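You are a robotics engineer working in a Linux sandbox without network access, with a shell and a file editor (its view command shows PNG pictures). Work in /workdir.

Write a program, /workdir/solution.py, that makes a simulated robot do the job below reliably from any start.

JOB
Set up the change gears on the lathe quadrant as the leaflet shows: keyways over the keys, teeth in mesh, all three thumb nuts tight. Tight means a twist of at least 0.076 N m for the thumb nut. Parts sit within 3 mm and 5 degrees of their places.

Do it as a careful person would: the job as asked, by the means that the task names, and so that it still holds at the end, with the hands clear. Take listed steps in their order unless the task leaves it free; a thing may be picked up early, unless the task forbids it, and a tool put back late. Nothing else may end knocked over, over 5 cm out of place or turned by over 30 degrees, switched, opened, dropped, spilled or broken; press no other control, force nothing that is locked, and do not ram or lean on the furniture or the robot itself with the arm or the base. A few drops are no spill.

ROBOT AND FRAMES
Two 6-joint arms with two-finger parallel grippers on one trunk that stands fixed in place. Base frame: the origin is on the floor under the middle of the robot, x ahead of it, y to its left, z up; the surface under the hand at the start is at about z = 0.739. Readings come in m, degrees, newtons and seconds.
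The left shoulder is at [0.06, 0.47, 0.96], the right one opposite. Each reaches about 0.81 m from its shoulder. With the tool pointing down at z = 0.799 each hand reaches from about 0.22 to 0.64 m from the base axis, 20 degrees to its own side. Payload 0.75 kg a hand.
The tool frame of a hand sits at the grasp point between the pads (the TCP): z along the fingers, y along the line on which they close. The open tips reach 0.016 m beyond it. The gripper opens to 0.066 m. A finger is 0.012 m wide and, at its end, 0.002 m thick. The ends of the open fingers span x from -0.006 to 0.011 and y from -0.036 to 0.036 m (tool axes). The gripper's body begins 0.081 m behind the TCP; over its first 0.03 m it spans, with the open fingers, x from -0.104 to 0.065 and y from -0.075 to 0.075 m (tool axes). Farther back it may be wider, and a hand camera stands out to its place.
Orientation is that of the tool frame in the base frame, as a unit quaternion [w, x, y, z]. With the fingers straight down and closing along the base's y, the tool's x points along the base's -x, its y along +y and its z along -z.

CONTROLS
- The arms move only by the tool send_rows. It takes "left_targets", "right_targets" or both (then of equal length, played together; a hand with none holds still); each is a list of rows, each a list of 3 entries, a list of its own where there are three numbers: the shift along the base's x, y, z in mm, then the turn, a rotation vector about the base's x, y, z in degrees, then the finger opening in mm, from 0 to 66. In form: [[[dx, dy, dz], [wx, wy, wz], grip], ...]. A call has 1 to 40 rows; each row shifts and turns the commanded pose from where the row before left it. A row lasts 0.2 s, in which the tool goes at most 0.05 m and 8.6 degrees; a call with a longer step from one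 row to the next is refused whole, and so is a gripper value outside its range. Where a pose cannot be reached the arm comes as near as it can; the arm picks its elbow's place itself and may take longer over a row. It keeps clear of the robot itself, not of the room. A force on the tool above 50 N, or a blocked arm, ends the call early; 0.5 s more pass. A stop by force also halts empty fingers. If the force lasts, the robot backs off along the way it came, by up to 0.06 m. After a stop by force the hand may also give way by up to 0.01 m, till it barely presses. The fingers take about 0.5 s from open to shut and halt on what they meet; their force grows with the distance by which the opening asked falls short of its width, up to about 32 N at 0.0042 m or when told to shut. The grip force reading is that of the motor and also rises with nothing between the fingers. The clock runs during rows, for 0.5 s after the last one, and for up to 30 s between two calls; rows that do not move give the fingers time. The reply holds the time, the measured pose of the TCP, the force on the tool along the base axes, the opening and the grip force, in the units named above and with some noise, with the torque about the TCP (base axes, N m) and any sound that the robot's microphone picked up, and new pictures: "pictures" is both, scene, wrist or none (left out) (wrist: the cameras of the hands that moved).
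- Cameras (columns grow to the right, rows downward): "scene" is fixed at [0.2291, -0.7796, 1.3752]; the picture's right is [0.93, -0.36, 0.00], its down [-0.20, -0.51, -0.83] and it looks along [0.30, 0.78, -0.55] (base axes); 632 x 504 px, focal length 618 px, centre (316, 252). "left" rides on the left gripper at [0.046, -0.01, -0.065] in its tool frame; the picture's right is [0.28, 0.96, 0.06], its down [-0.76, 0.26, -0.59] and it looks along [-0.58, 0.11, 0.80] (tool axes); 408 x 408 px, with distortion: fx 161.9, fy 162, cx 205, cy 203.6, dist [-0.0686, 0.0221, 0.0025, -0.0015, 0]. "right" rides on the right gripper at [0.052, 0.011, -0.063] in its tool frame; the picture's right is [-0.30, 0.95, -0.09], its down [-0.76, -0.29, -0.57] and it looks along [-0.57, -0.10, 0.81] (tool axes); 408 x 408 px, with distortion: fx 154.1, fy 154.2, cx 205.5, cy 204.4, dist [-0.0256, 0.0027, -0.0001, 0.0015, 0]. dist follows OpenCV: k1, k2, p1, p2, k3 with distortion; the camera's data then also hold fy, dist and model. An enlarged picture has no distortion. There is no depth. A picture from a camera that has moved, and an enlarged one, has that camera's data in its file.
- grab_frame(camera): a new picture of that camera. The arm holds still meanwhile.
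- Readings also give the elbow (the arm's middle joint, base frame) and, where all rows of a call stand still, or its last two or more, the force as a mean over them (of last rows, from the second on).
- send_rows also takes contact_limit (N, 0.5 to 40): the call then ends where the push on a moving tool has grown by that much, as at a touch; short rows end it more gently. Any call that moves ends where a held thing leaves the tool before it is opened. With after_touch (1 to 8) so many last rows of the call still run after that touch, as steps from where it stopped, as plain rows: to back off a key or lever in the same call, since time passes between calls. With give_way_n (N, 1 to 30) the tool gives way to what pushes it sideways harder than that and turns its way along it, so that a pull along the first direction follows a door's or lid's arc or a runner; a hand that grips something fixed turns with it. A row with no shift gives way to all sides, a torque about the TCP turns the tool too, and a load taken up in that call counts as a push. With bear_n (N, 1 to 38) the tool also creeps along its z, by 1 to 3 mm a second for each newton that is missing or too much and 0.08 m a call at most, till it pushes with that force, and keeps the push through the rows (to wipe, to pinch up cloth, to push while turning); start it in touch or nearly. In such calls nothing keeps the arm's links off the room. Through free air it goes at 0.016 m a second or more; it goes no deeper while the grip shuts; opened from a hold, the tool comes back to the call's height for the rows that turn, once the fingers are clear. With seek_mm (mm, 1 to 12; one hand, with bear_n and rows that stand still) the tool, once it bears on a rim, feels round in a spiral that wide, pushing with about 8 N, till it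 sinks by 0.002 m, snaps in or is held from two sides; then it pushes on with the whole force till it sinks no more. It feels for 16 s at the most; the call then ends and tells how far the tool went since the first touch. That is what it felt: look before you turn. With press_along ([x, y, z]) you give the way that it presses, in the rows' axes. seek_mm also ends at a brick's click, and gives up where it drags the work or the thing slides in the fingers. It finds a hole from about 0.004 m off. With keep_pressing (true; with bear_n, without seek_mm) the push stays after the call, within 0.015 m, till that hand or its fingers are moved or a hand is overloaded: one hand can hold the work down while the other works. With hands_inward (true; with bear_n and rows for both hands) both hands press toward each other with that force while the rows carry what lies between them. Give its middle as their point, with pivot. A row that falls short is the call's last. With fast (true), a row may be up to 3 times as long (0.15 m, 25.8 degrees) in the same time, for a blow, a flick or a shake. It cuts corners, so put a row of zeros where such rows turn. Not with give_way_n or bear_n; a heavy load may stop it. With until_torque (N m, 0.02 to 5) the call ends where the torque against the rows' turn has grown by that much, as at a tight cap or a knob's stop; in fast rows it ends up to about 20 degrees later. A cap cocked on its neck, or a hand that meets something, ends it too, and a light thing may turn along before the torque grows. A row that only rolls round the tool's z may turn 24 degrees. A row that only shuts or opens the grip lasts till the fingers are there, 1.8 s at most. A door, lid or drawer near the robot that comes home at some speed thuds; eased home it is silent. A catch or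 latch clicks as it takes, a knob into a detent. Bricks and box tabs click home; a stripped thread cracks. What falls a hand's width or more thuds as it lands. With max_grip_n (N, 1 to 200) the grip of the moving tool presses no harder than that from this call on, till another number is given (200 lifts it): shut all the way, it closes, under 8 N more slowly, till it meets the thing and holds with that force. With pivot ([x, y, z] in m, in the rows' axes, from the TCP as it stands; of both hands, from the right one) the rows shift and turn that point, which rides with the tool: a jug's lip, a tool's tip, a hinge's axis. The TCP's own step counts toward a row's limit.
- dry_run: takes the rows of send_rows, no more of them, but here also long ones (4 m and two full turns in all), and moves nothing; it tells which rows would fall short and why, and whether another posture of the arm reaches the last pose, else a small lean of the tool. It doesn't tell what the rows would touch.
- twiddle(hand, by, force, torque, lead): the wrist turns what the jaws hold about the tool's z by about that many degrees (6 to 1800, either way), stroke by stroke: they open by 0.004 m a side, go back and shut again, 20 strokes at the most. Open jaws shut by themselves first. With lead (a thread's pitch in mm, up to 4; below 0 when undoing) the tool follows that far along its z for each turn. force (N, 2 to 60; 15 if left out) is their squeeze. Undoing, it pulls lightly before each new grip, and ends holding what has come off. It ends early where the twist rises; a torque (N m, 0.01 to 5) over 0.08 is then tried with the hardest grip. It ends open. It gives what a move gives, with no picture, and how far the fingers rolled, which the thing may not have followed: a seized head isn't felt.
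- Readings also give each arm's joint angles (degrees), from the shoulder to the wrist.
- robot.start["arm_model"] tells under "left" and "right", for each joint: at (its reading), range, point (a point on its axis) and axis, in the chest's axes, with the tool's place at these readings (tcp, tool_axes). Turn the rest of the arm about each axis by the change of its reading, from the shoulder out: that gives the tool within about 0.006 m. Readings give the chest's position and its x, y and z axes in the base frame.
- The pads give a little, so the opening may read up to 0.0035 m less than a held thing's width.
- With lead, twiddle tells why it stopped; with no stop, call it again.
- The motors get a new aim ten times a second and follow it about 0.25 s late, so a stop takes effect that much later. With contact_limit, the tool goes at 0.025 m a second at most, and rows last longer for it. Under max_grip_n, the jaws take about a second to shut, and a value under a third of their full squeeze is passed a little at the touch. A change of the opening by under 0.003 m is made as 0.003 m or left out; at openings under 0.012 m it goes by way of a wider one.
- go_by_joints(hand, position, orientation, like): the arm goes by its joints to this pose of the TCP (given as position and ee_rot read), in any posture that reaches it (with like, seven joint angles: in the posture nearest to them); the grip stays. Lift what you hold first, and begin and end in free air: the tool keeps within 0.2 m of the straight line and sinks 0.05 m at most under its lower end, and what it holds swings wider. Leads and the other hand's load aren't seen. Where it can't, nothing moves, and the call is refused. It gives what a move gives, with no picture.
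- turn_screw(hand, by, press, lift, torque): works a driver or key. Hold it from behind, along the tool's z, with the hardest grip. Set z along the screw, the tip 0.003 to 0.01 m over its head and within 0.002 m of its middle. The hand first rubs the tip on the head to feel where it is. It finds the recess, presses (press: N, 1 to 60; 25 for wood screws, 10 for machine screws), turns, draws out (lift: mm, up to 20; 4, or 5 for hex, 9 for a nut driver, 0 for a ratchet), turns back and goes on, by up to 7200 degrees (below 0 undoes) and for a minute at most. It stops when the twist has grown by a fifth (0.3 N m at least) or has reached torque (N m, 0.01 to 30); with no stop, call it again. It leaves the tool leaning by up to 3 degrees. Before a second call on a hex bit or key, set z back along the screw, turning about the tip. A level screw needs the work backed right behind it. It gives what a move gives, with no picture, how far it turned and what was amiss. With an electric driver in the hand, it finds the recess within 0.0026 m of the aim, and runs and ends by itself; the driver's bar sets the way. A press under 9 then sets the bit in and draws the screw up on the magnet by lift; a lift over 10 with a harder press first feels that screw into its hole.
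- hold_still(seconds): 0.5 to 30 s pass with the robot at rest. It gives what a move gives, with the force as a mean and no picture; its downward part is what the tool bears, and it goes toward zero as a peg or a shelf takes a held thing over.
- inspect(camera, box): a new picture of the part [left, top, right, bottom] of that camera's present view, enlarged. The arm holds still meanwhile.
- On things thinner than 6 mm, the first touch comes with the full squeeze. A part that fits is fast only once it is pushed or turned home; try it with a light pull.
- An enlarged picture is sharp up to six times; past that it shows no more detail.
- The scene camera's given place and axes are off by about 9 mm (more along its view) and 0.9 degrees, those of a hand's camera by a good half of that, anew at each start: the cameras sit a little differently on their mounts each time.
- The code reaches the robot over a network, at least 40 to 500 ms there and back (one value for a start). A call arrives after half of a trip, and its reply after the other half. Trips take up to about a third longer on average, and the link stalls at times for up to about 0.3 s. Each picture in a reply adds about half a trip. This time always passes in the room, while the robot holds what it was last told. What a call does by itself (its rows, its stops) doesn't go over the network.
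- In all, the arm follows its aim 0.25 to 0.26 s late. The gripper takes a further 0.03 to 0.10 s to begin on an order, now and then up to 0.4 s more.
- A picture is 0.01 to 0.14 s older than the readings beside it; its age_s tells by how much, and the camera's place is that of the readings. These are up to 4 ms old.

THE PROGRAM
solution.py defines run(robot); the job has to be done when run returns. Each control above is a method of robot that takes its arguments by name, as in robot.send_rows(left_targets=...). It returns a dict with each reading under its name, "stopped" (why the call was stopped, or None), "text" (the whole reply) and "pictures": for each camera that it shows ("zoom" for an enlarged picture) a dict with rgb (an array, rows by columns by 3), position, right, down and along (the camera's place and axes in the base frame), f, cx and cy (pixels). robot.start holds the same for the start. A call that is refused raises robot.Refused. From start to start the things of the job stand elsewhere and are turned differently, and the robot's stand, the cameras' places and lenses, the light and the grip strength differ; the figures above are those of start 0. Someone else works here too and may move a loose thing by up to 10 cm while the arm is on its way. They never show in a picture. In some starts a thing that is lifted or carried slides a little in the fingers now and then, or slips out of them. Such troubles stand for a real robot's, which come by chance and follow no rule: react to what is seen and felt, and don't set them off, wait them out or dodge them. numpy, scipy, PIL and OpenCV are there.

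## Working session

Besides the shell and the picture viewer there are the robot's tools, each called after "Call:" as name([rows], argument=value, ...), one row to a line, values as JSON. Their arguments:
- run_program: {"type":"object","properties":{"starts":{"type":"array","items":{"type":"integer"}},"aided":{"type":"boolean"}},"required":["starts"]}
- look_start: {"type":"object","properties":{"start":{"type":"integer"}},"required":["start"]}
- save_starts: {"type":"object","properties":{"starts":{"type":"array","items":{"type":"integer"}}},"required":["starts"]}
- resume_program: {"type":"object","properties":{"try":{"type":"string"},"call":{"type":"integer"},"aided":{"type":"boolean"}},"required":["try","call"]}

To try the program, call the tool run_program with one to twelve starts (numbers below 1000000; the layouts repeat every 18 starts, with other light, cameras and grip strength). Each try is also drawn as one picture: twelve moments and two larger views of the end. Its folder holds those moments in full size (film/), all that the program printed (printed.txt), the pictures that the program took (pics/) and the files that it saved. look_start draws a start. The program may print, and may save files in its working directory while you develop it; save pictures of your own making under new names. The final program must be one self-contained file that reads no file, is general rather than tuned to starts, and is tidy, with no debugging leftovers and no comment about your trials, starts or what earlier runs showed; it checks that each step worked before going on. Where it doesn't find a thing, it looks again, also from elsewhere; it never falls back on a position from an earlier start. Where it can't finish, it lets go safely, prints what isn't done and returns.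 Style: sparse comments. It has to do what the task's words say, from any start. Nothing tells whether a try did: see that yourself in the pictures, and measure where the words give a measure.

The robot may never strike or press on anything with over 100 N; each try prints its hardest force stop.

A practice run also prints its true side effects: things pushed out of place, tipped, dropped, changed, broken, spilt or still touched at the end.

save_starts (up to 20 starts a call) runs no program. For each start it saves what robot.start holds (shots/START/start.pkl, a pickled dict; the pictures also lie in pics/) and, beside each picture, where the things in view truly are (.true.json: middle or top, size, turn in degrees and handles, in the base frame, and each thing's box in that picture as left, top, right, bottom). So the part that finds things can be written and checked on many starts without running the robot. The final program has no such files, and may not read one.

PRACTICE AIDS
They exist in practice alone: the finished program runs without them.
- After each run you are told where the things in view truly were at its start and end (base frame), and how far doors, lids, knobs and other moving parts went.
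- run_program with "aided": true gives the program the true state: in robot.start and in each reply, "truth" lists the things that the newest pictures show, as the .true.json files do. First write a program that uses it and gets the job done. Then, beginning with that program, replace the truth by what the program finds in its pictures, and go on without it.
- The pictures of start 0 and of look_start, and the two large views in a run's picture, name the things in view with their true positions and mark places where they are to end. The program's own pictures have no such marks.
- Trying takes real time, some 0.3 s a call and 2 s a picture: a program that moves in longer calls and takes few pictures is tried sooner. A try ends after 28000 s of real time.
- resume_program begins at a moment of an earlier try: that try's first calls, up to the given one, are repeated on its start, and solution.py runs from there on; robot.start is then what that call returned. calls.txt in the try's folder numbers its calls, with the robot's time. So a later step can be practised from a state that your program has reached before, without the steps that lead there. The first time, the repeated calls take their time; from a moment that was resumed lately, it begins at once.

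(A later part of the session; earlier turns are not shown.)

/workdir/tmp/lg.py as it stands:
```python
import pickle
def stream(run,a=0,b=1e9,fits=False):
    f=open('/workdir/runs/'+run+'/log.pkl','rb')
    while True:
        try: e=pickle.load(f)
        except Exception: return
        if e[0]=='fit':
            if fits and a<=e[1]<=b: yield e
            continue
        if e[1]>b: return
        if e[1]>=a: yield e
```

Call:
run_program(starts=[48,49,53,54,55,56,57,58,59,62,63,65], aided=true)

```text
start 48: the program ran to its end; ended at 2378 s after 1644 calls; force stops 1, the hardest at 50 N; side effects: none; picture: runs/048_start48/film.png
truly, at the start (base frame, m): lathe quadrant middle [0.56, -0.066, 0.757], turned -82.0 degrees; keyed bush middle [0.47, 0.257, 0.756], turned 134.0 degrees; keyed bush middle [0.438, 0.045, 0.743], turned -23.0 degrees; keyed bush middle [0.42, 0.189, 0.756], turned 12.0 degrees; small steel gear middle [0.673, -0.343, 0.757], turned 151.0 degrees; large iron gear middle [0.675, -0.446, 0.757], turned -39.0 degrees; small brass gear middle [0.607, 0.263, 0.757], turned 58.0 degrees; large fibre gear middle [0.586, 0.161, 0.757], turned -71.0 degrees; gear spacer middle [0.515, 0.228, 0.757], turned -68.0 degrees; gear spacer middle [0.591, -0.396, 0.757], turned 56.0 degrees; thumb nut middle [0.51, -0.346, 0.751], turned -157.0 degrees; thumb nut middle [0.44, -0.177, 0.738], turned -153.0 degrees; thumb nut middle [0.432, -0.348, 0.743], turned -91.0 degrees; gear parts board middle [0.602, -0.396, 0.743], turned -89.0 degrees; gear parts board middle [0.526, 0.226, 0.743], turned -101.0 degrees
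truly, at the end (base frame, m): lathe quadrant middle [0.558, -0.064, 0.757], turned -79.0 degrees; keyed bush middle [0.552, -0.074, 0.762], turned -81.0 degrees; keyed bush middle [0.541, 0.015, 0.762], turned -75.0 degrees; keyed bush middle [0.567, -0.028, 0.762], turned -82.0 degrees; small steel gear middle [0.541, 0.014, 0.758], turned -74.0 degrees; large iron gear middle [0.567, -0.028, 0.758], turned -83.0 degrees; small brass gear middle [0.567, -0.028, 0.769], turned -82.0 degrees; large fibre gear middle [0.552, -0.075, 0.769], turned -82.0 degrees; gear spacer middle [0.552, -0.074, 0.758], turned -81.0 degrees; gear spacer middle [0.541, 0.014, 0.769], turned -74.0 degrees; thumb nut middle [0.552, -0.075, 0.783], turned 142.0 degrees; thumb nut middle [0.541, 0.015, 0.783], turned -171.0 degrees; thumb nut middle [0.566, -0.028, 0.783], turned 69.0 degrees; gear parts board middle [0.525, 0.226, 0.743], turned -102.0 degrees; gear parts board middle [0.601, -0.396, 0.743], turned -89.0 degrees
truly, parts that move: brown postal box left lid wing turns from 90 (shut) to 0 (open) degrees: 0 at the start, 0 to 0 on the way, 0 at the end

start 49: the program ran to its end; ended at 2314 s after 1409 calls; force stops 0; side effects: none; picture: runs/048_start49/film.png
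truly, at the start (base frame, m): lathe quadrant middle [0.46, -0.097, 0.77], turned -80.0 degrees; keyed bush middle [0.532, 0.307, 0.769], turned 11.0 degrees; keyed bush middle [0.589, 0.346, 0.756], turned -118.0 degrees; keyed bush middle [0.503, 0.153, 0.769], turned 90.0 degrees; small steel gear middle [0.606, -0.307, 0.77], turned -175.0 degrees; large iron gear middle [0.595, -0.41, 0.77], turned 132.0 degrees; small brass gear middle [0.66, 0.248, 0.77], turned 166.0 degrees; large fibre gear middle [0.647, 0.146, 0.77], turned -175.0 degrees; gear spacer middle [0.572, 0.207, 0.77], turned 173.0 degrees; gear spacer middle [0.519, -0.349, 0.77], turned 174.0 degrees; thumb nut middle [0.433, -0.279, 0.764], turned 20.0 degrees; thumb nut middle [0.396, -0.485, 0.751], turned 104.0 degrees; thumb nut middle [0.674, -0.342, 0.764], turned -112.0 degrees; gear parts board middle [0.529, -0.35, 0.756], turned -96.0 degrees; gear parts board middle [0.582, 0.206, 0.756], turned -97.0 degrees; gear leaflet middle [0.804, -0.096, 0.876], turned -95.0 degrees
truly, at the end (base frame, m): lathe quadrant middle [0.457, -0.094, 0.77], turned -81.0 degrees; keyed bush middle [0.466, -0.058, 0.775], turned -87.0 degrees; keyed bush middle [0.45, -0.104, 0.775], turned -85.0 degrees; keyed bush middle [0.442, -0.014, 0.775], turned -74.0 degrees; small steel gear middle [0.442, -0.015, 0.771], turned -73.0 degrees; large iron gear middle [0.466, -0.058, 0.771], turned -86.0 degrees; small brass gear middle [0.466, -0.058, 0.782], turned -86.0 degrees; large fibre gear middle [0.449, -0.104, 0.782], turned -82.0 degrees; gear spacer middle [0.442, -0.015, 0.782], turned -72.0 degrees; thumb nut middle [0.442, -0.014, 0.796], turned 130.0 degrees; thumb nut middle [0.466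, -0.057, 0.796], turned -120.0 degrees; thumb nut middle [0.45, -0.104, 0.796], turned 73.0 degrees; gear parts board middle [0.529, -0.35, 0.756], turned -96.0 degrees; brown postal box left side middle [0.253, -0.789, 0.745], turned to 0.0 degrees (shut 90.0, open 0.0); brown postal box left front ear middle [0.162, -0.781, 0.745], turned to 0.0 degrees (shut 90.0, open 0.0); gear parts board middle [0.581, 0.206, 0.756], turned -97.0 degrees
truly, parts that move: brown postal box left side turns from 90 (shut) to 0 (open) degrees: 0 at the start, 0 to 0 on the way, 0 at the end; brown postal box left front ear turns from 90 (shut) to 0 (open) degrees: 0 at the start, 0 to 0 on the way, 0 at the end; brown postal box left lid wing turns from 90 (shut) to 0 (open) degrees: 0 at the start, 0 to 0 on the way, 0 at the end; brown postal box left back ear turns from 90 (shut) to 0 (open) degrees: 0 at the start, 0 to 0 on the way, 0 at the end

start 53: the program ran to its end; ended at 2024 s after 1471 calls; force stops 0; side effects: none; picture: runs/048_start53/film.png
truly, at the start (base frame, m): lathe quadrant middle [0.514, 0.029, 0.769], turned -54.0 degrees; keyed bush middle [0.347, 0.385, 0.767], turned -26.0 degrees; keyed bush middle [0.535, 0.186, 0.755], turned -161.0 degrees; keyed bush middle [0.417, 0.228, 0.767], turned -74.0 degrees; small steel gear middle [0.553, 0.395, 0.768], turned 25.0 degrees; large iron gear middle [0.584, 0.297, 0.768], turned -91.0 degrees; small brass gear middle [0.625, -0.227, 0.768], turned -49.0 degrees; large fibre gear middle [0.64, -0.329, 0.768], turned 29.0 degrees; gear spacer middle [0.49, 0.322, 0.768], turned -163.0 degrees; gear spacer middle [0.551, -0.29, 0.768], turned -172.0 degrees; thumb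 nut middle [0.452, -0.213, 0.762], turned 81.0 degrees; thumb nut middle [0.61, -0.135, 0.75], turned -94.0 degrees; thumb nut middle [0.417, -0.095, 0.75], turned 79.0 degrees; gear parts board middle [0.561, -0.289, 0.755], turned -82.0 degrees; gear parts board middle [0.499, 0.325, 0.755], turned -73.0 degrees
truly, at the end (base frame, m): lathe quadrant middle [0.516, 0.028, 0.769], turned -54.0 degrees; keyed bush middle [0.515, 0.016, 0.775], turned -56.0 degrees; keyed bush middle [0.508, 0.066, 0.775], turned -56.0 degrees; keyed bush middle [0.466, 0.094, 0.775], turned -54.0 degrees; small steel gear middle [0.466, 0.094, 0.771], turned -54.0 degrees; large iron gear middle [0.507, 0.066, 0.771], turned -55.0 degrees; small brass gear middle [0.508, 0.066, 0.781], turned -56.0 degrees; large fibre gear middle [0.515, 0.016, 0.781], turned -57.0 degrees; gear spacer middle [0.466, 0.093, 0.781], turned -55.0 degrees; thumb nut middle [0.466, 0.094, 0.795], turned 87.0 degrees; thumb nut middle [0.515, 0.016, 0.795], turned 26.0 degrees; thumb nut middle [0.508, 0.066, 0.795], turned 63.0 degrees; gear parts board middle [0.499, 0.325, 0.755], turned -73.0 degrees; gear parts board middle [0.561, -0.289, 0.755], turned -82.0 degrees; brown postal box left front ear middle [0.336, -0.758, 0.744], turned to 0.0 degrees (shut 90.0, open 0.0); brown postal box left side middle [0.428, -0.747, 0.744], turned to 0.0 degrees (shut 90.0, open 0.0)
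truly, parts that move: brown postal box left front ear turns from 90 (shut) to 0 (open) degrees: 0 at the start, 0 to 0 on the way, 0 at the end; brown postal box left side turns from 90 (shut) to 0 (open) degrees: 0 at the start, 0 to 0 on the way, 0 at the end; brown postal box left lid wing turns from 90 (shut) to 0 (open) degrees: 0 at the start, 0 to 0 on the way, 0 at the end

start 54: the program ran to its end; ended at 2853 s after 1491 calls; force stops 0; side effects: none; picture: runs/048_start54/film.png
truly, at the start (base frame, m): lathe quadrant middle [0.55, 0.023, 0.765], turned -81.0 degrees; keyed bush middle [0.62, 0.425, 0.763], turned -94.0 degrees; keyed bush middle [0.436, 0.304, 0.763], turned 60.0 degrees; keyed bush middle [0.465, 0.25, 0.763], turned 175.0 degrees; small steel gear middle [0.619, -0.295, 0.764], turned -100.0 degrees; large iron gear middle [0.626, -0.396, 0.764], turned 123.0 degrees; small brass gear middle [0.617, 0.378, 0.764], turned -93.0 degrees; large fibre gear middle [0.617, 0.278, 0.764], turned -58.0 degrees; gear spacer middle [0.537, 0.328, 0.764], turned 180.0 degrees; gear spacer middle [0.542, -0.351, 0.764], turned -176.0 degrees; thumb nut middle [0.462, -0.278, 0.758], turned -136.0 degrees; thumb nut middle [0.627, -0.218, 0.746], turned -31.0 degrees; thumb nut middle [0.471, -0.201, 0.746], turned -59.0 degrees; gear parts board middle [0.547, 0.328, 0.751], turned -90.0 degrees
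truly, at the end (base frame, m): lathe quadrant middle [0.556, 0.022, 0.765], turned -82.0 degrees; keyed bush middle [0.566, 0.058, 0.77], turned -83.0 degrees; keyed bush middle [0.543, 0.102, 0.77], turned -81.0 degrees; small steel gear middle [0.543, 0.101, 0.766], turned -81.0 degrees; large iron gear middle [0.566, 0.058, 0.766], turned -83.0 degrees; small brass gear middle [0.566, 0.058, 0.777], turned -83.0 degrees; large fibre gear middle [0.549, 0.011, 0.777], turned -74.0 degrees; gear spacer middle [0.543, 0.102, 0.777], turned -81.0 degrees; thumb nut middle [0.566, 0.058, 0.791], turned 140.0 degrees; thumb nut middle [0.549, 0.012, 0.791], turned 42.0 degrees; thumb nut middle [0.543, 0.102, 0.791], turned -98.0 degrees; gear parts board middle [0.552, -0.35, 0.751], turned -86.0 degrees; gear parts board middle [0.547, 0.328, 0.751], turned -90.0 degrees; brown postal box left front ear middle [0.277, -0.762, 0.74], turned to 0.0 degrees (shut 90.0, open 0.0); brown postal box left side middle [0.369, -0.757, 0.74], turned to 0.0 degrees (shut 90.0, open 0.0); brown postal box left back ear middle [0.459, -0.753, 0.74], turned to 0.0 degrees (shut 90.0, open 0.0)
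truly, parts that move: brown postal box left front ear turns from 90 (shut) to 0 (open) degrees: 0 at the start, 0 to 0 on the way, 0 at the end; brown postal box left side turns from 90 (shut) to 0 (open) degrees: 0 at the start, 0 to 0 on the way, 0 at the end; brown postal box left lid wing turns from 90 (shut) to 0 (open) degrees: 0 at the start, 0 to 0 on the way, 0 at the end; brown postal box left back ear turns from 90 (shut) to 0 (open) degrees: 0 at the start, 0 to 0 on the way, 0 at the end

start 55: the program ran to its end; ended at 1894 s after 1309 calls; force stops 0; side effects: none; picture: runs/048_start55/film.png
truly, at the start (base frame, m): lathe quadrant middle [0.535, -0.033, 0.759], turned -76.0 degrees; keyed bush middle [0.578, 0.344, 0.758], turned -147.0 degrees; keyed bush middle [0.455, 0.106, 0.746], turned 177.0 degrees; keyed bush middle [0.473, 0.192, 0.758], turned -134.0 degrees; small steel gear middle [0.577, -0.318, 0.759], turned -33.0 degrees; large iron gear middle [0.614, 0.188, 0.759], turned -27.0 degrees; small brass gear middle [0.628, 0.29, 0.759], turned 41.0 degrees; large fibre gear middle [0.581, -0.421, 0.759], turned 127.0 degrees; gear spacer middle [0.539, 0.25, 0.759], turned 172.0 degrees; gear spacer middle [0.496, -0.373, 0.759], turned -178.0 degrees; thumb nut middle [0.402, -0.321, 0.753], turned -91.0 degrees; thumb nut middle [0.51, -0.48, 0.753], turned -50.0 degrees; thumb nut middle [0.388, -0.415, 0.753], turned -46.0 degrees; gear parts board middle [0.507, -0.373, 0.746], turned -88.0 degrees; gear parts board middle [0.549, 0.249, 0.746], turned -98.0 degrees
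truly, at the end (base frame, m): lathe quadrant middle [0.534, -0.031, 0.759], turned -76.0 degrees; keyed bush middle [0.528, -0.041, 0.764], turned -79.0 degrees; keyed bush middle [0.513, 0.044, 0.764], turned -79.0 degrees; keyed bush middle [0.54, 0.004, 0.764], turned -74.0 degrees; small steel gear middle [0.513, 0.043, 0.76], turned -79.0 degrees; large iron gear middle [0.54, 0.004, 0.76], turned -73.0 degrees; small brass gear middle [0.54, 0.004, 0.77], turned -74.0 degrees; large fibre gear middle [0.529, -0.041, 0.77], turned -81.0 degrees; gear spacer middle [0.528, -0.041, 0.76], turned -80.0 degrees; gear spacer middle [0.513, 0.044, 0.77], turned -76.0 degrees; thumb nut middle [0.513, 0.043, 0.783], turned -156.0 degrees; thumb nut middle [0.528, -0.041, 0.783], turned -101.0 degrees; thumb nut middle [0.54, 0.004, 0.783], turned -91.0 degrees; gear parts board middle [0.507, -0.373, 0.746], turned -88.0 degrees; gear parts board middle [0.549, 0.249, 0.746], turned -98.0 degrees; brown postal box left side middle [0.259, -0.765, 0.735], turned to 0.0 degrees (shut 90.0, open 0.0)
truly, parts that move: brown postal box left side turns from 90 (shut) to 0 (open) degrees: 0 at the start, 0 to 0 on the way, 0 at the end; brown postal box left front ear turns from 90 (shut) to 0 (open) degrees: 0 at the start, 0 to 0 on the way, 0 at the end; brown postal box left lid wing turns from 90 (shut) to 0 (open) degrees: 0 at the start, 0 to 0 on the way, 0 at the end; brown postal box left back ear turns from 90 (shut) to 0 (open) degrees: 0 at the start, 0 to 0 on the way, 0 at the end

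start 56: the program ran to its end; ended at 2410 s after 1388 calls; force stops 0; side effects: none; picture: runs/048_start56/film.png
truly, at the start (base frame, m): lathe quadrant middle [0.555, 0.04, 0.764], turned -82.0 degrees; keyed bush middle [0.48, 0.451, 0.762], turned -2.0 degrees; keyed bush middle [0.608, 0.499, 0.751], turned -20.0 degrees; keyed bush middle [0.444, 0.3, 0.762], turned -52.0 degrees; small steel gear middle [0.615, 0.409, 0.762], turned 41.0 degrees; large iron gear middle [0.649, -0.223, 0.762], turned -72.0 degrees; small brass gear middle [0.624, -0.133, 0.762], turned -156.0 degrees; large fibre gear middle [0.606, 0.317, 0.762], turned -90.0 degrees; gear spacer middle [0.537, 0.37, 0.762], turned 175.0 degrees; gear spacer middle [0.565, -0.198, 0.762], turned -164.0 degrees; thumb nut middle [0.468, -0.148, 0.757], turned -142.0 degrees; thumb nut middle [0.635, -0.343, 0.746], turned -58.0 degrees; thumb nut middle [0.503, -0.286, 0.757], turned -172.0 degrees; gear parts board middle [0.574, -0.195, 0.75], turned -74.0 degrees
truly, at the end (base frame, m): lathe quadrant middle [0.552, 0.041, 0.764], turned -82.0 degrees; keyed bush middle [0.562, 0.077, 0.77], turned -84.0 degrees; keyed bush middle [0.546, 0.031, 0.77], turned -85.0 degrees; keyed bush middle [0.54, 0.12, 0.77], turned -83.0 degrees; small steel gear middle [0.54, 0.12, 0.766], turned -83.0 degrees; large iron gear middle [0.562, 0.076, 0.766], turned -84.0 degrees; small brass gear middle [0.562, 0.077, 0.777], turned -83.0 degrees; large fibre gear middle [0.546, 0.031, 0.777], turned -85.0 degrees; gear spacer middle [0.54, 0.12, 0.777], turned -82.0 degrees; thumb nut middle [0.54, 0.12, 0.79], turned 130.0 degrees; thumb nut middle [0.545, 0.031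, 0.79], turned -44.0 degrees; thumb nut middle [0.562, 0.077, 0.79], turned -168.0 degrees; brown postal box left front ear middle [0.278, -0.661, 0.74], turned to 0.0 degrees (shut 90.0, open 0.0); brown postal box left side middle [0.37, -0.658, 0.74], turned to 0.0 degrees (shut 90.0, open 0.0); gear parts board middle [0.547, 0.369, 0.75], turned -95.0 degrees; brown postal box left back ear middle [0.459, -0.656, 0.74], turned to 0.0 degrees (shut 90.0, open 0.0)
truly, parts that move: brown postal box left front ear turns from 90 (shut) to 0 (open) degrees: 0 at the start, 0 to 0 on the way, 0 at the end; brown postal box left side turns from 90 (shut) to 0 (open) degrees: 0 at the start, 0 to 0 on the way, 0 at the end; brown postal box left back ear turns from 90 (shut) to 0 (open) degrees: 0 at the start, 0 to 0 on the way, 0 at the end; brown postal box left lid wing turns from 90 (shut) to 0 (open) degrees: 0 at the start, 0 to 0 on the way, 0 at the end

start 57: the program ran to its end; ended at 1868 s after 1355 calls; force stops 0; side effects: none; picture: runs/048_start57/film.png
truly, at the start (base frame, m): lathe quadrant middle [0.511, -0.031, 0.774], turned -91.0 degrees; keyed bush middle [0.458, 0.154, 0.773], turned -144.0 degrees; keyed bush middle [0.605, 0.355, 0.773], turned -15.0 degrees; keyed bush middle [0.425, 0.206, 0.773], turned -87.0 degrees; small steel gear middle [0.622, -0.291, 0.774], turned -6.0 degrees; large iron gear middle [0.578, 0.221, 0.774], turned 92.0 degrees; small brass gear middle [0.568, 0.324, 0.774], turned 37.0 degrees; large fibre gear middle [0.629, -0.394, 0.774], turned -50.0 degrees; gear spacer middle [0.491, 0.265, 0.774], turned -175.0 degrees; gear spacer middle [0.543, -0.348, 0.774],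 turned -176.0 degrees; thumb nut middle [0.484, -0.281, 0.768], turned -150.0 degrees; thumb nut middle [0.542, -0.428, 0.768], turned -150.0 degrees; thumb nut middle [0.404, -0.423, 0.76], turned -41.0 degrees; gear parts board middle [0.554, -0.347, 0.761], turned -86.0 degrees
truly, at the end (base frame, m): lathe quadrant middle [0.512, -0.029, 0.774], turned -92.0 degrees; keyed bush middle [0.503, -0.038, 0.779], turned -95.0 degrees; small steel gear middle [0.513, 0.05, 0.775], turned -91.0 degrees; large iron gear middle [0.528, 0.004, 0.775], turned -93.0 degrees; small brass gear middle [0.528, 0.004, 0.786], turned -93.0 degrees; large fibre gear middle [0.504, -0.038, 0.786], turned -95.0 degrees; gear spacer middle [0.504, -0.038, 0.775], turned -95.0 degrees; gear spacer middle [0.513, 0.05, 0.786], turned -91.0 degrees; thumb nut middle [0.513, 0.05, 0.799], turned 147.0 degrees; thumb nut middle [0.504, -0.038, 0.799], turned 157.0 degrees; thumb nut middle [0.528, 0.004, 0.799], turned 165.0 degrees; gear parts board middle [0.501, 0.266, 0.761], turned -85.0 degrees; gear parts board middle [0.554, -0.347, 0.761], turned -86.0 degrees; brown postal box left front ear middle [0.242, -0.775, 0.75], turned to 0.0 degrees (shut 90.0, open 0.0); brown postal box left side middle [0.333, -0.774, 0.75], turned to 0.0 degrees (shut 90.0, open 0.0); brown postal box left back ear middle [0.423, -0.773, 0.75], turned to 0.0 degrees (shut 90.0, open 0.0)
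truly, parts that move: brown postal box left side turns from 90 (shut) to 0 (open) degrees: 0 at the start, 0 to 0 on the way, 0 at the end; brown postal box left back ear turns from 90 (shut) to 0 (open) degrees: 0 at the start, 0 to 0 on the way, 0 at the end; brown postal box left lid wing turns from 90 (shut) to 0 (open) degrees: 0 at the start, 0 to 0 on the way, 0 at the end; brown postal box left front ear turns from 90 (shut) to 0 (open) degrees: 0 at the start, 0 to 0 on the way, 0 at the end

start 58: the program ran to its end; ended at 2123 s after 1455 calls; force stops 0; side effects: none; picture: runs/048_start58/film.png
truly, at the start (base frame, m): lathe quadrant middle [0.544, 0.021, 0.77], turned -95.0 degrees; keyed bush middle [0.649, 0.345, 0.771], turned 80.0 degrees; keyed bush middle [0.35, 0.302, 0.758], turned 118.0 degrees; keyed bush middle [0.42, 0.223, 0.771], turned 90.0 degrees; small steel gear middle [0.585, 0.323, 0.773], turned 142.0 degrees; large iron gear middle [0.58, 0.22, 0.773], turned 133.0 degrees; small brass gear middle [0.659, -0.288, 0.773], turned -11.0 degrees; large fibre gear middle [0.638, -0.389, 0.773], turned 95.0 degrees; gear spacer middle [0.5, 0.275, 0.773], turned 177.0 degrees; gear spacer middle [0.568, -0.322, 0.773], turned 168.0 degrees; thumb nut middle [0.492, -0.239, 0.766], turned -176.0 degrees; thumb nut middle [0.407, -0.113, 0.754], turned -8.0 degrees; thumb nut middle [0.461, -0.281, 0.766], turned -22.0 degrees; gear parts board middle [0.578, -0.324, 0.76], turned -102.0 degrees; gear parts board middle [0.51, 0.275, 0.76], turned -93.0 degrees
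truly, at the end (base frame, m): lathe quadrant middle [0.547, 0.019, 0.77], turned -93.0 degrees; keyed bush middle [0.54, 0.011, 0.775], turned -96.0 degrees; keyed bush middle [0.562, 0.049, 0.775], turned -92.0 degrees; keyed bush middle [0.549, 0.09, 0.775], turned -95.0 degrees; small steel gear middle [0.549, 0.09, 0.772], turned -93.0 degrees; large iron gear middle [0.562, 0.049, 0.772], turned -92.0 degrees; small brass gear middle [0.562, 0.049, 0.781], turned -92.0 degrees; large fibre gear middle [0.539, 0.011, 0.781], turned -96.0 degrees; gear spacer middle [0.549, 0.09, 0.781], turned -94.0 degrees; thumb nut middle [0.562, 0.049, 0.793], turned -100.0 degrees; thumb nut middle [0.549, 0.09, 0.793], turned 35.0 degrees; thumb nut middle [0.54, 0.012, 0.793], turned 32.0 degrees; gear parts board middle [0.51, 0.275, 0.76], turned -93.0 degrees; gear parts board middle [0.574, -0.325, 0.76], turned -102.0 degrees; brown postal box left front ear middle [0.286, -0.771, 0.749], turned to 0.0 degrees (shut 90.0, open 0.0); brown postal box left side middle [0.378, -0.765, 0.749], turned to 0.0 degrees (shut 90.0, open 0.0)
truly, parts that move: brown postal box left front ear turns from 90 (shut) to 0 (open) degrees: 0 at the start, 0 to 0 on the way, 0 at the end; brown postal box left side turns from 90 (shut) to 0 (open) degrees: 0 at the start, 0 to 0 on the way, 0 at the end; brown postal box left lid wing turns from 90 (shut) to 0 (open) degrees: 0 at the start, 0 to 0 on the way, 0 at the end

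start 59: the program ran to its end; ended at 2226 s after 1368 calls; force stops 0; side effects: none; picture: runs/048_start59/film.png
truly, at the start (base frame, m): lathe quadrant middle [0.548, -0.043, 0.771], turned -96.0 degrees; keyed bush middle [0.585, 0.347, 0.77], turned -35.0 degrees; keyed bush middle [0.59, 0.14, 0.77], turned 55.0 degrees; keyed bush middle [0.481, 0.193, 0.77], turned 117.0 degrees; small steel gear middle [0.612, -0.305, 0.772], turned -123.0 degrees; large iron gear middle [0.645, 0.186, 0.772], turned -128.0 degrees; small brass gear middle [0.668, 0.286, 0.772], turned -170.0 degrees; large fibre gear middle [0.604, -0.408, 0.772], turned -10.0 degrees; gear spacer middle [0.576, 0.254, 0.772], turned 167.0 degrees; gear spacer middle [0.525, -0.35, 0.772], turned 149.0 degrees; thumb nut middle [0.437, -0.293, 0.766], turned 115.0 degrees; thumb nut middle [0.397, -0.382, 0.766], turned -142.0 degrees; thumb nut middle [0.44, -0.154, 0.753], turned 99.0 degrees
truly, at the end (base frame, m): lathe quadrant middle [0.543, -0.039, 0.771], turned -95.0 degrees; keyed bush middle [0.534, -0.047, 0.776], turned -97.0 degrees; keyed bush middle [0.547, 0.038, 0.776], turned -93.0 degrees; small steel gear middle [0.547, 0.038, 0.773], turned -92.0 degrees; large iron gear middle [0.56, -0.007, 0.773], turned -96.0 degrees; small brass gear middle [0.56, -0.008, 0.783], turned -97.0 degrees; large fibre gear middle [0.534, -0.047, 0.783], turned -97.0 degrees; gear spacer middle [0.547, 0.038, 0.783], turned -93.0 degrees; gear spacer middle [0.534, -0.047, 0.773], turned -97.0 degrees; thumb nut middle [0.56, -0.007, 0.796], turned -55.0 degrees; thumb nut middle [0.534, -0.047, 0.796], turned 58.0 degrees; thumb nut middle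 [0.547, 0.038, 0.796], turned -107.0 degrees; gear parts board middle [0.535, -0.351, 0.759], turned -94.0 degrees; brown postal box left front ear middle [0.194, -0.781, 0.748], turned to 0.0 degrees (shut 90.0, open 0.0); brown postal box left side middle [0.285, -0.787, 0.748], turned to 0.0 degrees (shut 90.0, open 0.0); gear parts board middle [0.585, 0.253, 0.759], turned -103.0 degrees
truly, parts that move: brown postal box left front ear turns from 90 (shut) to 0 (open) degrees: 0 at the start, 0 to 0 on the way, 0 at the end; brown postal box left side turns from 90 (shut) to 0 (open) degrees: 0 at the start, 0 to 0 on the way, 0 at the end; brown postal box left back ear turns from 90 (shut) to 0 (open) degrees: 0 at the start, 0 to 0 on the way, 0 at the end

start 62: the program ran to its end; ended at 1797 s after 1223 calls; force stops 0; side effects: none; picture: runs/048_start62/film.png
truly, at the start (base frame, m): lathe quadrant middle [0.483, -0.041, 0.776], turned -78.0 degrees; keyed bush middle [0.363, 0.357, 0.762], turned 71.0 degrees; keyed bush middle [0.415, 0.15, 0.762], turned 173.0 degrees; keyed bush middle [0.44, 0.23, 0.774], turned 163.0 degrees; small steel gear middle [0.609, -0.284, 0.774], turned 51.0 degrees; large iron gear middle [0.58, -0.375, 0.774], turned 103.0 degrees; small brass gear middle [0.603, 0.345, 0.774], turned 136.0 degrees; large fibre gear middle [0.608, 0.25, 0.774], turned 87.0 degrees; gear spacer middle [0.53, 0.294, 0.774], turned 155.0 degrees; gear spacer middle [0.522, -0.306, 0.774], turned 162.0 degrees; thumb nut middle [0.465, -0.221, 0.769], turned 18.0 degrees; thumb nut middle [0.371, -0.178, 0.757], turned 9.0 degrees; thumb nut middle [0.592, -0.117, 0.757], turned -176.0 degrees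; gear parts board middle [0.531, -0.309, 0.761], turned -108.0 degrees; gear parts board middle [0.539, 0.294, 0.761], turned -87.0 degrees
truly, at the end (base frame, m): lathe quadrant middle [0.485, -0.041, 0.776], turned -77.0 degrees; keyed bush middle [0.479, -0.052, 0.781], turned -80.0 degrees; keyed bush middle [0.466, 0.036, 0.781], turned -78.0 degrees; keyed bush middle [0.492, -0.005, 0.781], turned -78.0 degrees; small steel gear middle [0.466, 0.035, 0.777], turned -77.0 degrees; large iron gear middle [0.492, -0.005, 0.777], turned -77.0 degrees; small brass gear middle [0.492, -0.005, 0.788], turned -78.0 degrees; large fibre gear middle [0.479, -0.052, 0.788], turned -79.0 degrees; gear spacer middle [0.466, 0.036, 0.788], turned -77.0 degrees; gear spacer middle [0.479, -0.052, 0.777], turned -80.0 degrees; thumb nut middle [0.492, -0.005, 0.801], turned -150.0 degrees; thumb nut middle [0.466, 0.036, 0.801], turned -178.0 degrees; thumb nut middle [0.479, -0.052, 0.801], turned -42.0 degrees; gear parts board middle [0.531, -0.309, 0.761], turned -108.0 degrees; gear parts board middle [0.538, 0.295, 0.761], turned -87.0 degrees; brown postal box left side middle [0.311, -0.742, 0.751], turned to 0.0 degrees (shut 90.0, open 0.0)
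truly, parts that move: brown postal box left side turns from 90 (shut) to 0 (open) degrees: 0 at the start, 0 to 0 on the way, 0 at the end; brown postal box left back ear turns from 90 (shut) to 0 (open) degrees: 0 at the start, 0 to 0 on the way, 0 at the end; brown postal box left lid wing turns from 90 (shut) to 0 (open) degrees: 0 at the start, 0 to 0 on the way, 0 at the end; brown postal box left front ear turns from 90 (shut) to 0 (open) degrees: 0 at the start, 0 to 0 on the way, 0 at the end

start 63: the program ran to its end; ended at 2167 s after 1521 calls; force stops 0; side effects: none; picture: runs/048_start63/film.png
truly, at the start (base frame, m): lathe quadrant middle [0.544, -0.04, 0.771], turned -125.0 degrees; keyed bush middle [0.416, 0.061, 0.759], turned -94.0 degrees; keyed bush middle [0.454, 0.34, 0.77], turned -6.0 degrees; keyed bush middle [0.454, 0.217, 0.77], turned 36.0 degrees; small steel gear middle [0.613, 0.299, 0.772], turned 176.0 degrees; large iron gear middle [0.643, -0.366, 0.772], turned -34.0 degrees; small brass gear middle [0.633, -0.27, 0.772], turned 170.0 degrees; large fibre gear middle [0.605, 0.203, 0.772], turned -148.0 degrees; gear spacer middle [0.532, 0.257, 0.772], turned 176.0 degrees; gear spacer middle [0.562, -0.326, 0.772], turned -174.0 degrees; thumb nut middle [0.463, -0.26, 0.766], turned 99.0 degrees; thumb nut middle [0.323, -0.114, 0.754], turned -132.0 degrees; thumb nut middle [0.516, -0.208, 0.754], turned 14.0 degrees; gear parts board middle [0.571, -0.325, 0.759], turned -84.0 degrees; gear parts board middle [0.542, 0.256, 0.759], turned -94.0 degrees
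truly, at the end (base frame, m): lathe quadrant middle [0.544, -0.044, 0.771], turned -125.0 degrees; keyed bush middle [0.584, 0.016, 0.776], turned -121.0 degrees; keyed bush middle [0.533, -0.046, 0.776], turned -127.0 degrees; keyed bush middle [0.573, -0.026, 0.776], turned -129.0 degrees; small steel gear middle [0.584, 0.017, 0.772], turned -120.0 degrees; large iron gear middle [0.572, -0.026, 0.772], turned -129.0 degrees; small brass gear middle [0.573, -0.026, 0.782], turned -129.0 degrees; large fibre gear middle [0.533, -0.046, 0.782], turned -127.0 degrees; gear spacer middle [0.534, -0.046, 0.772], turned -127.0 degrees; gear spacer middle [0.584, 0.016, 0.782], turned -120.0 degrees; thumb nut middle [0.533, -0.046, 0.794], turned 3.0 degrees; thumb nut middle [0.584, 0.017, 0.794], turned 39.0 degrees; thumb nut middle [0.573, -0.026, 0.794], turned 24.0 degrees; gear parts board middle [0.571, -0.325, 0.759], turned -84.0 degrees; gear parts board middle [0.541, 0.256, 0.759], turned -94.0 degrees; brown postal box left side middle [0.325, -0.774, 0.749], turned to 0.0 degrees (shut 90.0, open 0.0)
truly, parts that move: brown postal box left side turns from 90 (shut) to 0 (open) degrees: 0 at the start, 0 to 0 on the way, 0 at the end; brown postal box left back ear turns from 90 (shut) to 0 (open) degrees: 0 at the start, 0 to 0 on the way, 0 at the end

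start 65: the program ran to its end; ended at 1972 s after 1379 calls; force stops 1, the hardest at 51 N; side effects: none; picture: runs/048_start65/film.png
truly, at the start (base frame, m): lathe quadrant middle [0.511, -0.021, 0.771], turned -60.0 degrees; keyed bush middle [0.463, 0.314, 0.769], turned -109.0 degrees; keyed bush middle [0.4, 0.159, 0.758], turned -30.0 degrees; keyed bush middle [0.454, 0.262, 0.769], turned -64.0 degrees; small steel gear middle [0.64, -0.231, 0.769], turned -151.0 degrees; large iron gear middle [0.596, 0.226, 0.769], turned -170.0 degrees; small brass gear middle [0.62, 0.315, 0.769], turned -170.0 degrees; large fibre gear middle [0.66, -0.322, 0.769], turned -94.0 degrees; gear spacer middle [0.537, 0.29, 0.769], turned 165.0 degrees; gear spacer middle [0.578, -0.292, 0.769], turned -167.0 degrees; thumb nut middle [0.512, -0.256, 0.764], turned -63.0 degrees; thumb nut middle [0.499, -0.4, 0.764], turned 36.0 degrees; thumb nut middle [0.425, -0.305, 0.753], turned 40.0 degrees; brown postal box left side middle [0.356, -0.756, 0.747], turned to 0.0 degrees (shut 90.0, open 0.0); brown postal box left front ear middle [0.265, -0.759, 0.747], turned to 0.0 degrees (shut 90.0, open 0.0); brown postal box left back ear middle [0.446, -0.753, 0.747], turned to 0.0 degrees (shut 90.0, open 0.0)
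truly, at the end (base frame, m): lathe quadrant middle [0.512, -0.022, 0.771], turned -60.0 degrees; keyed bush middle [0.471, 0.046, 0.776], turned -64.0 degrees; keyed bush middle [0.508, 0.014, 0.776], turned -56.0 degrees; small steel gear middle [0.471, 0.045, 0.772], turned -65.0 degrees; large iron gear middle [0.508, 0.015, 0.772], turned -57.0 degrees; small brass gear middle [0.508, 0.015, 0.783], turned -57.0 degrees; large fibre gear middle [0.51, -0.034, 0.783], turned -65.0 degrees; gear spacer middle [0.471, 0.045, 0.783], turned -64.0 degrees; thumb nut middle [0.508, 0.015, 0.796], turned -134.0 degrees; thumb nut middle [0.509, -0.034, 0.796], turned -5.0 degrees; thumb nut middle [0.471, 0.046, 0.796], turned -7.0 degrees; gear parts board middle [0.546, 0.287, 0.756], turned -105.0 degrees; brown postal box left front ear middle [0.265, -0.759, 0.747], turned to 0.0 degrees (shut 90.0, open 0.0); gear parts board middle [0.586, -0.29, 0.756], turned -77.0 degrees; brown postal box left side middle [0.356, -0.756, 0.747], turned to 0.0 degrees (shut 90.0, open 0.0); brown postal box left back ear middle [0.446, -0.753, 0.747], turned to 0.0 degrees (shut 90.0, open 0.0)
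truly, parts that move: brown postal box left side turns from 90 (shut) to 0 (open) degrees: 0 at the start, 0 to 0 on the way, 0 at the end; brown postal box left front ear turns from 90 (shut) to 0 (open) degrees: 0 at the start, 0 to 0 on the way, 0 at the end; brown postal box left back ear turns from 90 (shut) to 0 (open) degrees: 0 at the start, 0 to 0 on the way, 0 at the end; brown postal box left lid wing turns from 90 (shut) to 0 (open) degrees: 0 at the start, 0 to 0 on the way, 0 at the end
```

```bash
cd /workdir && cp -r src tmp/src_048 && tmp/s 048 | grep -v 'DONE\| time'; cd tmp; python3 ny.py 048; cd ..; grep -h centred runs/048_*/out.txt | sed 's/centred//' | tr '\n' ';'
```

```text
== 048_start48
213 [3 mount bush A 16.4] the bush is not where it was
848 [12 mount thumb nut A] stopped in row 1 (right hand): the force on the tool passed its limit at 50 N (t
== 048_start49
== 048_start53
579 [9 mount brass gear B] stopped in row 13 (right hand): the held thing left the tool; the commanded pose
1146 [14 mount thumb nut C] stopped in row 11 (right hand): the held thing left the tool; the commanded pose
1176 [14 mount thumb nut C] stopped in row 6 (right hand): the held thing left the tool; the commanded pose 
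1204 [14 mount thumb nut C] stopped in row 6 (right hand): the held thing left the tool; the commanded pose 
== 048_start54
111 [1 draw_near   ] stopped in row 5 (right hand): the held thing left the tool; the commanded pose 
== 048_start55
== 048_start56
== 048_start57
== 048_start58
== 048_start59
== 048_start62
== 048_start63
285 [4 mount bush B 16.4] the bush is not where it was
== 048_start65
48 A 2239 back 1.0 B 2293 back 0.0 C 2308 back 0.0  |  A:4.0,5.0,5.0 B:-3.0,-4.0,-3.0 C:-2.0,-2.0,-3.0 tilt 0
49 A 1757 back 0.0 B 1757 back 0.0 C 1757 back 1.0  |  A:7.0,8.0,9.0 B:-6.0,-5.0,-5.0 C:-4.0,-3.0,-1.0 tilt 0
53 A 1872 back 0.0 B 1872 back 0.0 C 1872 back 0.0  |  A:0.0,0.0,-1.0 B:-2.0,-1.0,-2.0 C:-2.0,-3.0,-3.0 tilt 180
54 A 2266 back 0.0 B 2308 back 0.0 C 2264 back 0.0  |  A:1.0,1.0,1.0 B:-1.0,-1.0,-1.0 C:6.0,7.0,8.0 tilt 0
55 A 1585 back 1.0 B 1584 back 1.0 C 1585 back 1.0  |  A:-3.0,-3.0,0.0 B:2.0,3.0,2.0 C:-3.0,-4.0,-5.0 tilt 0
56 A 2283 back 1.0 B 2228 back 0.0 C 2229 back 1.0  |  A:-1.0,-1.0,0.0 B:-2.0,-2.0,-1.0 C:-3.0,-2.0,-3.0 tilt 0
57 A 1570 back 1.0 B 1570 back 0.0 C 1570 back 1.0  |  A:1.0,1.0,1.0 B:-2.0,-1.0,-1.0 C:-3.0,-3.0,-3.0 tilt 0
58 A 1779 back 1.0 B 1780 back 1.0 C 1799 back 1.0  |  A:-2.0,0.0,-1.0 B:1.0,1.0,1.0 C:-3.0,-3.0,-3.0 tilt 0
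59 A 1675 back 1.0 B 1675 back 1.0 C 1674 back 1.0  |  A:2.0,3.0,2.0 B:-1.0,-1.0,-2.0 C:-2.0,-2.0,-2.0 tilt 0
62 A 1685 back 0.0 B 1674 back 1.0 C 1672 back 0.0  |  A:-1.0,0.0,0.0 B:-1.0,0.0,-1.0 C:-3.0,-3.0,-2.0 tilt 0
63 A 1622 back 0.0 B 1563 back 1.0 C 1562 back 1.0  |  A:4.0,5.0,5.0 B:-4.0,-4.0,-4.0 C:-2.0,-2.0,-2.0 tilt 0
65 A 1567 back 1.0 B 1567 back 0.0 C 1566 back 0.0  |  A:-4.0,-5.0,-4.0 B:4.0,3.0,3.0 C:-3.0,-3.0,-5.0 tilt 0
847  [-1.5  1.9  1.5] 0.48;889  [ 0.7 -0.2  1.5] 0.55;1147  [ 0.5 -0.2  1.3] 0.56;1372  [-0.1 -0.   1.5] 0.66;741  [ 0.2 -0.2 -1.3] 1.02;947  [ 0.2 -0.  -1.2] 0.71;1190  [ 0.2 -0.2 -0.9] 0.70;749  [ 0.1 -0.4  0.3] 0.46;945  [ 0.4 -0.3  0.4] 0.60;1248  [ 0.5 -0.2 -0.1] 0.58;763  [0.3 0.1 0.5] 0.64;992  [ 0.3 -0.1  2.2] 3.18;1230  [ 0.3 -0.3  1.3] 0.32;713  [ 0.4 -0.3 -1.1] 0.58;912  [ 0.7 -0.1 -1.2] 0.48;1096  [ 0.4 -0.3 -0.8] 0.56;722  [ 0.1 -0.3  1.6] 5.10;909  [ 0.6 -0.1  1. ] 0.94;1138  [ 0.2 -0.1  1.2] 0.46;725  [ 0.1 -0.2 -1.3] 0.39;932  [ 0.4  0.  -1.2] 0.38;1115  [ 0.1 -0.1 -1.1] 0.52;813  [ 0.3 -0.2 -0.6] 0.61;991  [ 0.4 -0.  -0.2] 0.69;1187  [-2.   0.4  0.2] 3.79;1200  [ 0.4 -0.2 -0.2] 0.40;803  [ 0.1  0.  -1.3] 0.66;956  [ 0.6 -0.  -0.8] 0.83;1141  [ 0.4  0.1 -0.8] 1.20;661  [-0.3  0.3 -0.6] 0.28;823  [ 0.5  0.  -0.2] 0.56;1013  [ 0.4 -0.2 -0.5] 0.36;898  [ 0.4 -0.   0.1] 4.86;1101  [ 0.4 -0.2 -0.8] 0.33;1289  [ 0.7 -0.2 -0.7] 0.16;815  [ 0.3 -0.2 -1.7] 0.78;972  [ 0.8 -0.1 -1.1] 0.35;1171  [ 0.4 -0.2 -0.9] 0.26;
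```

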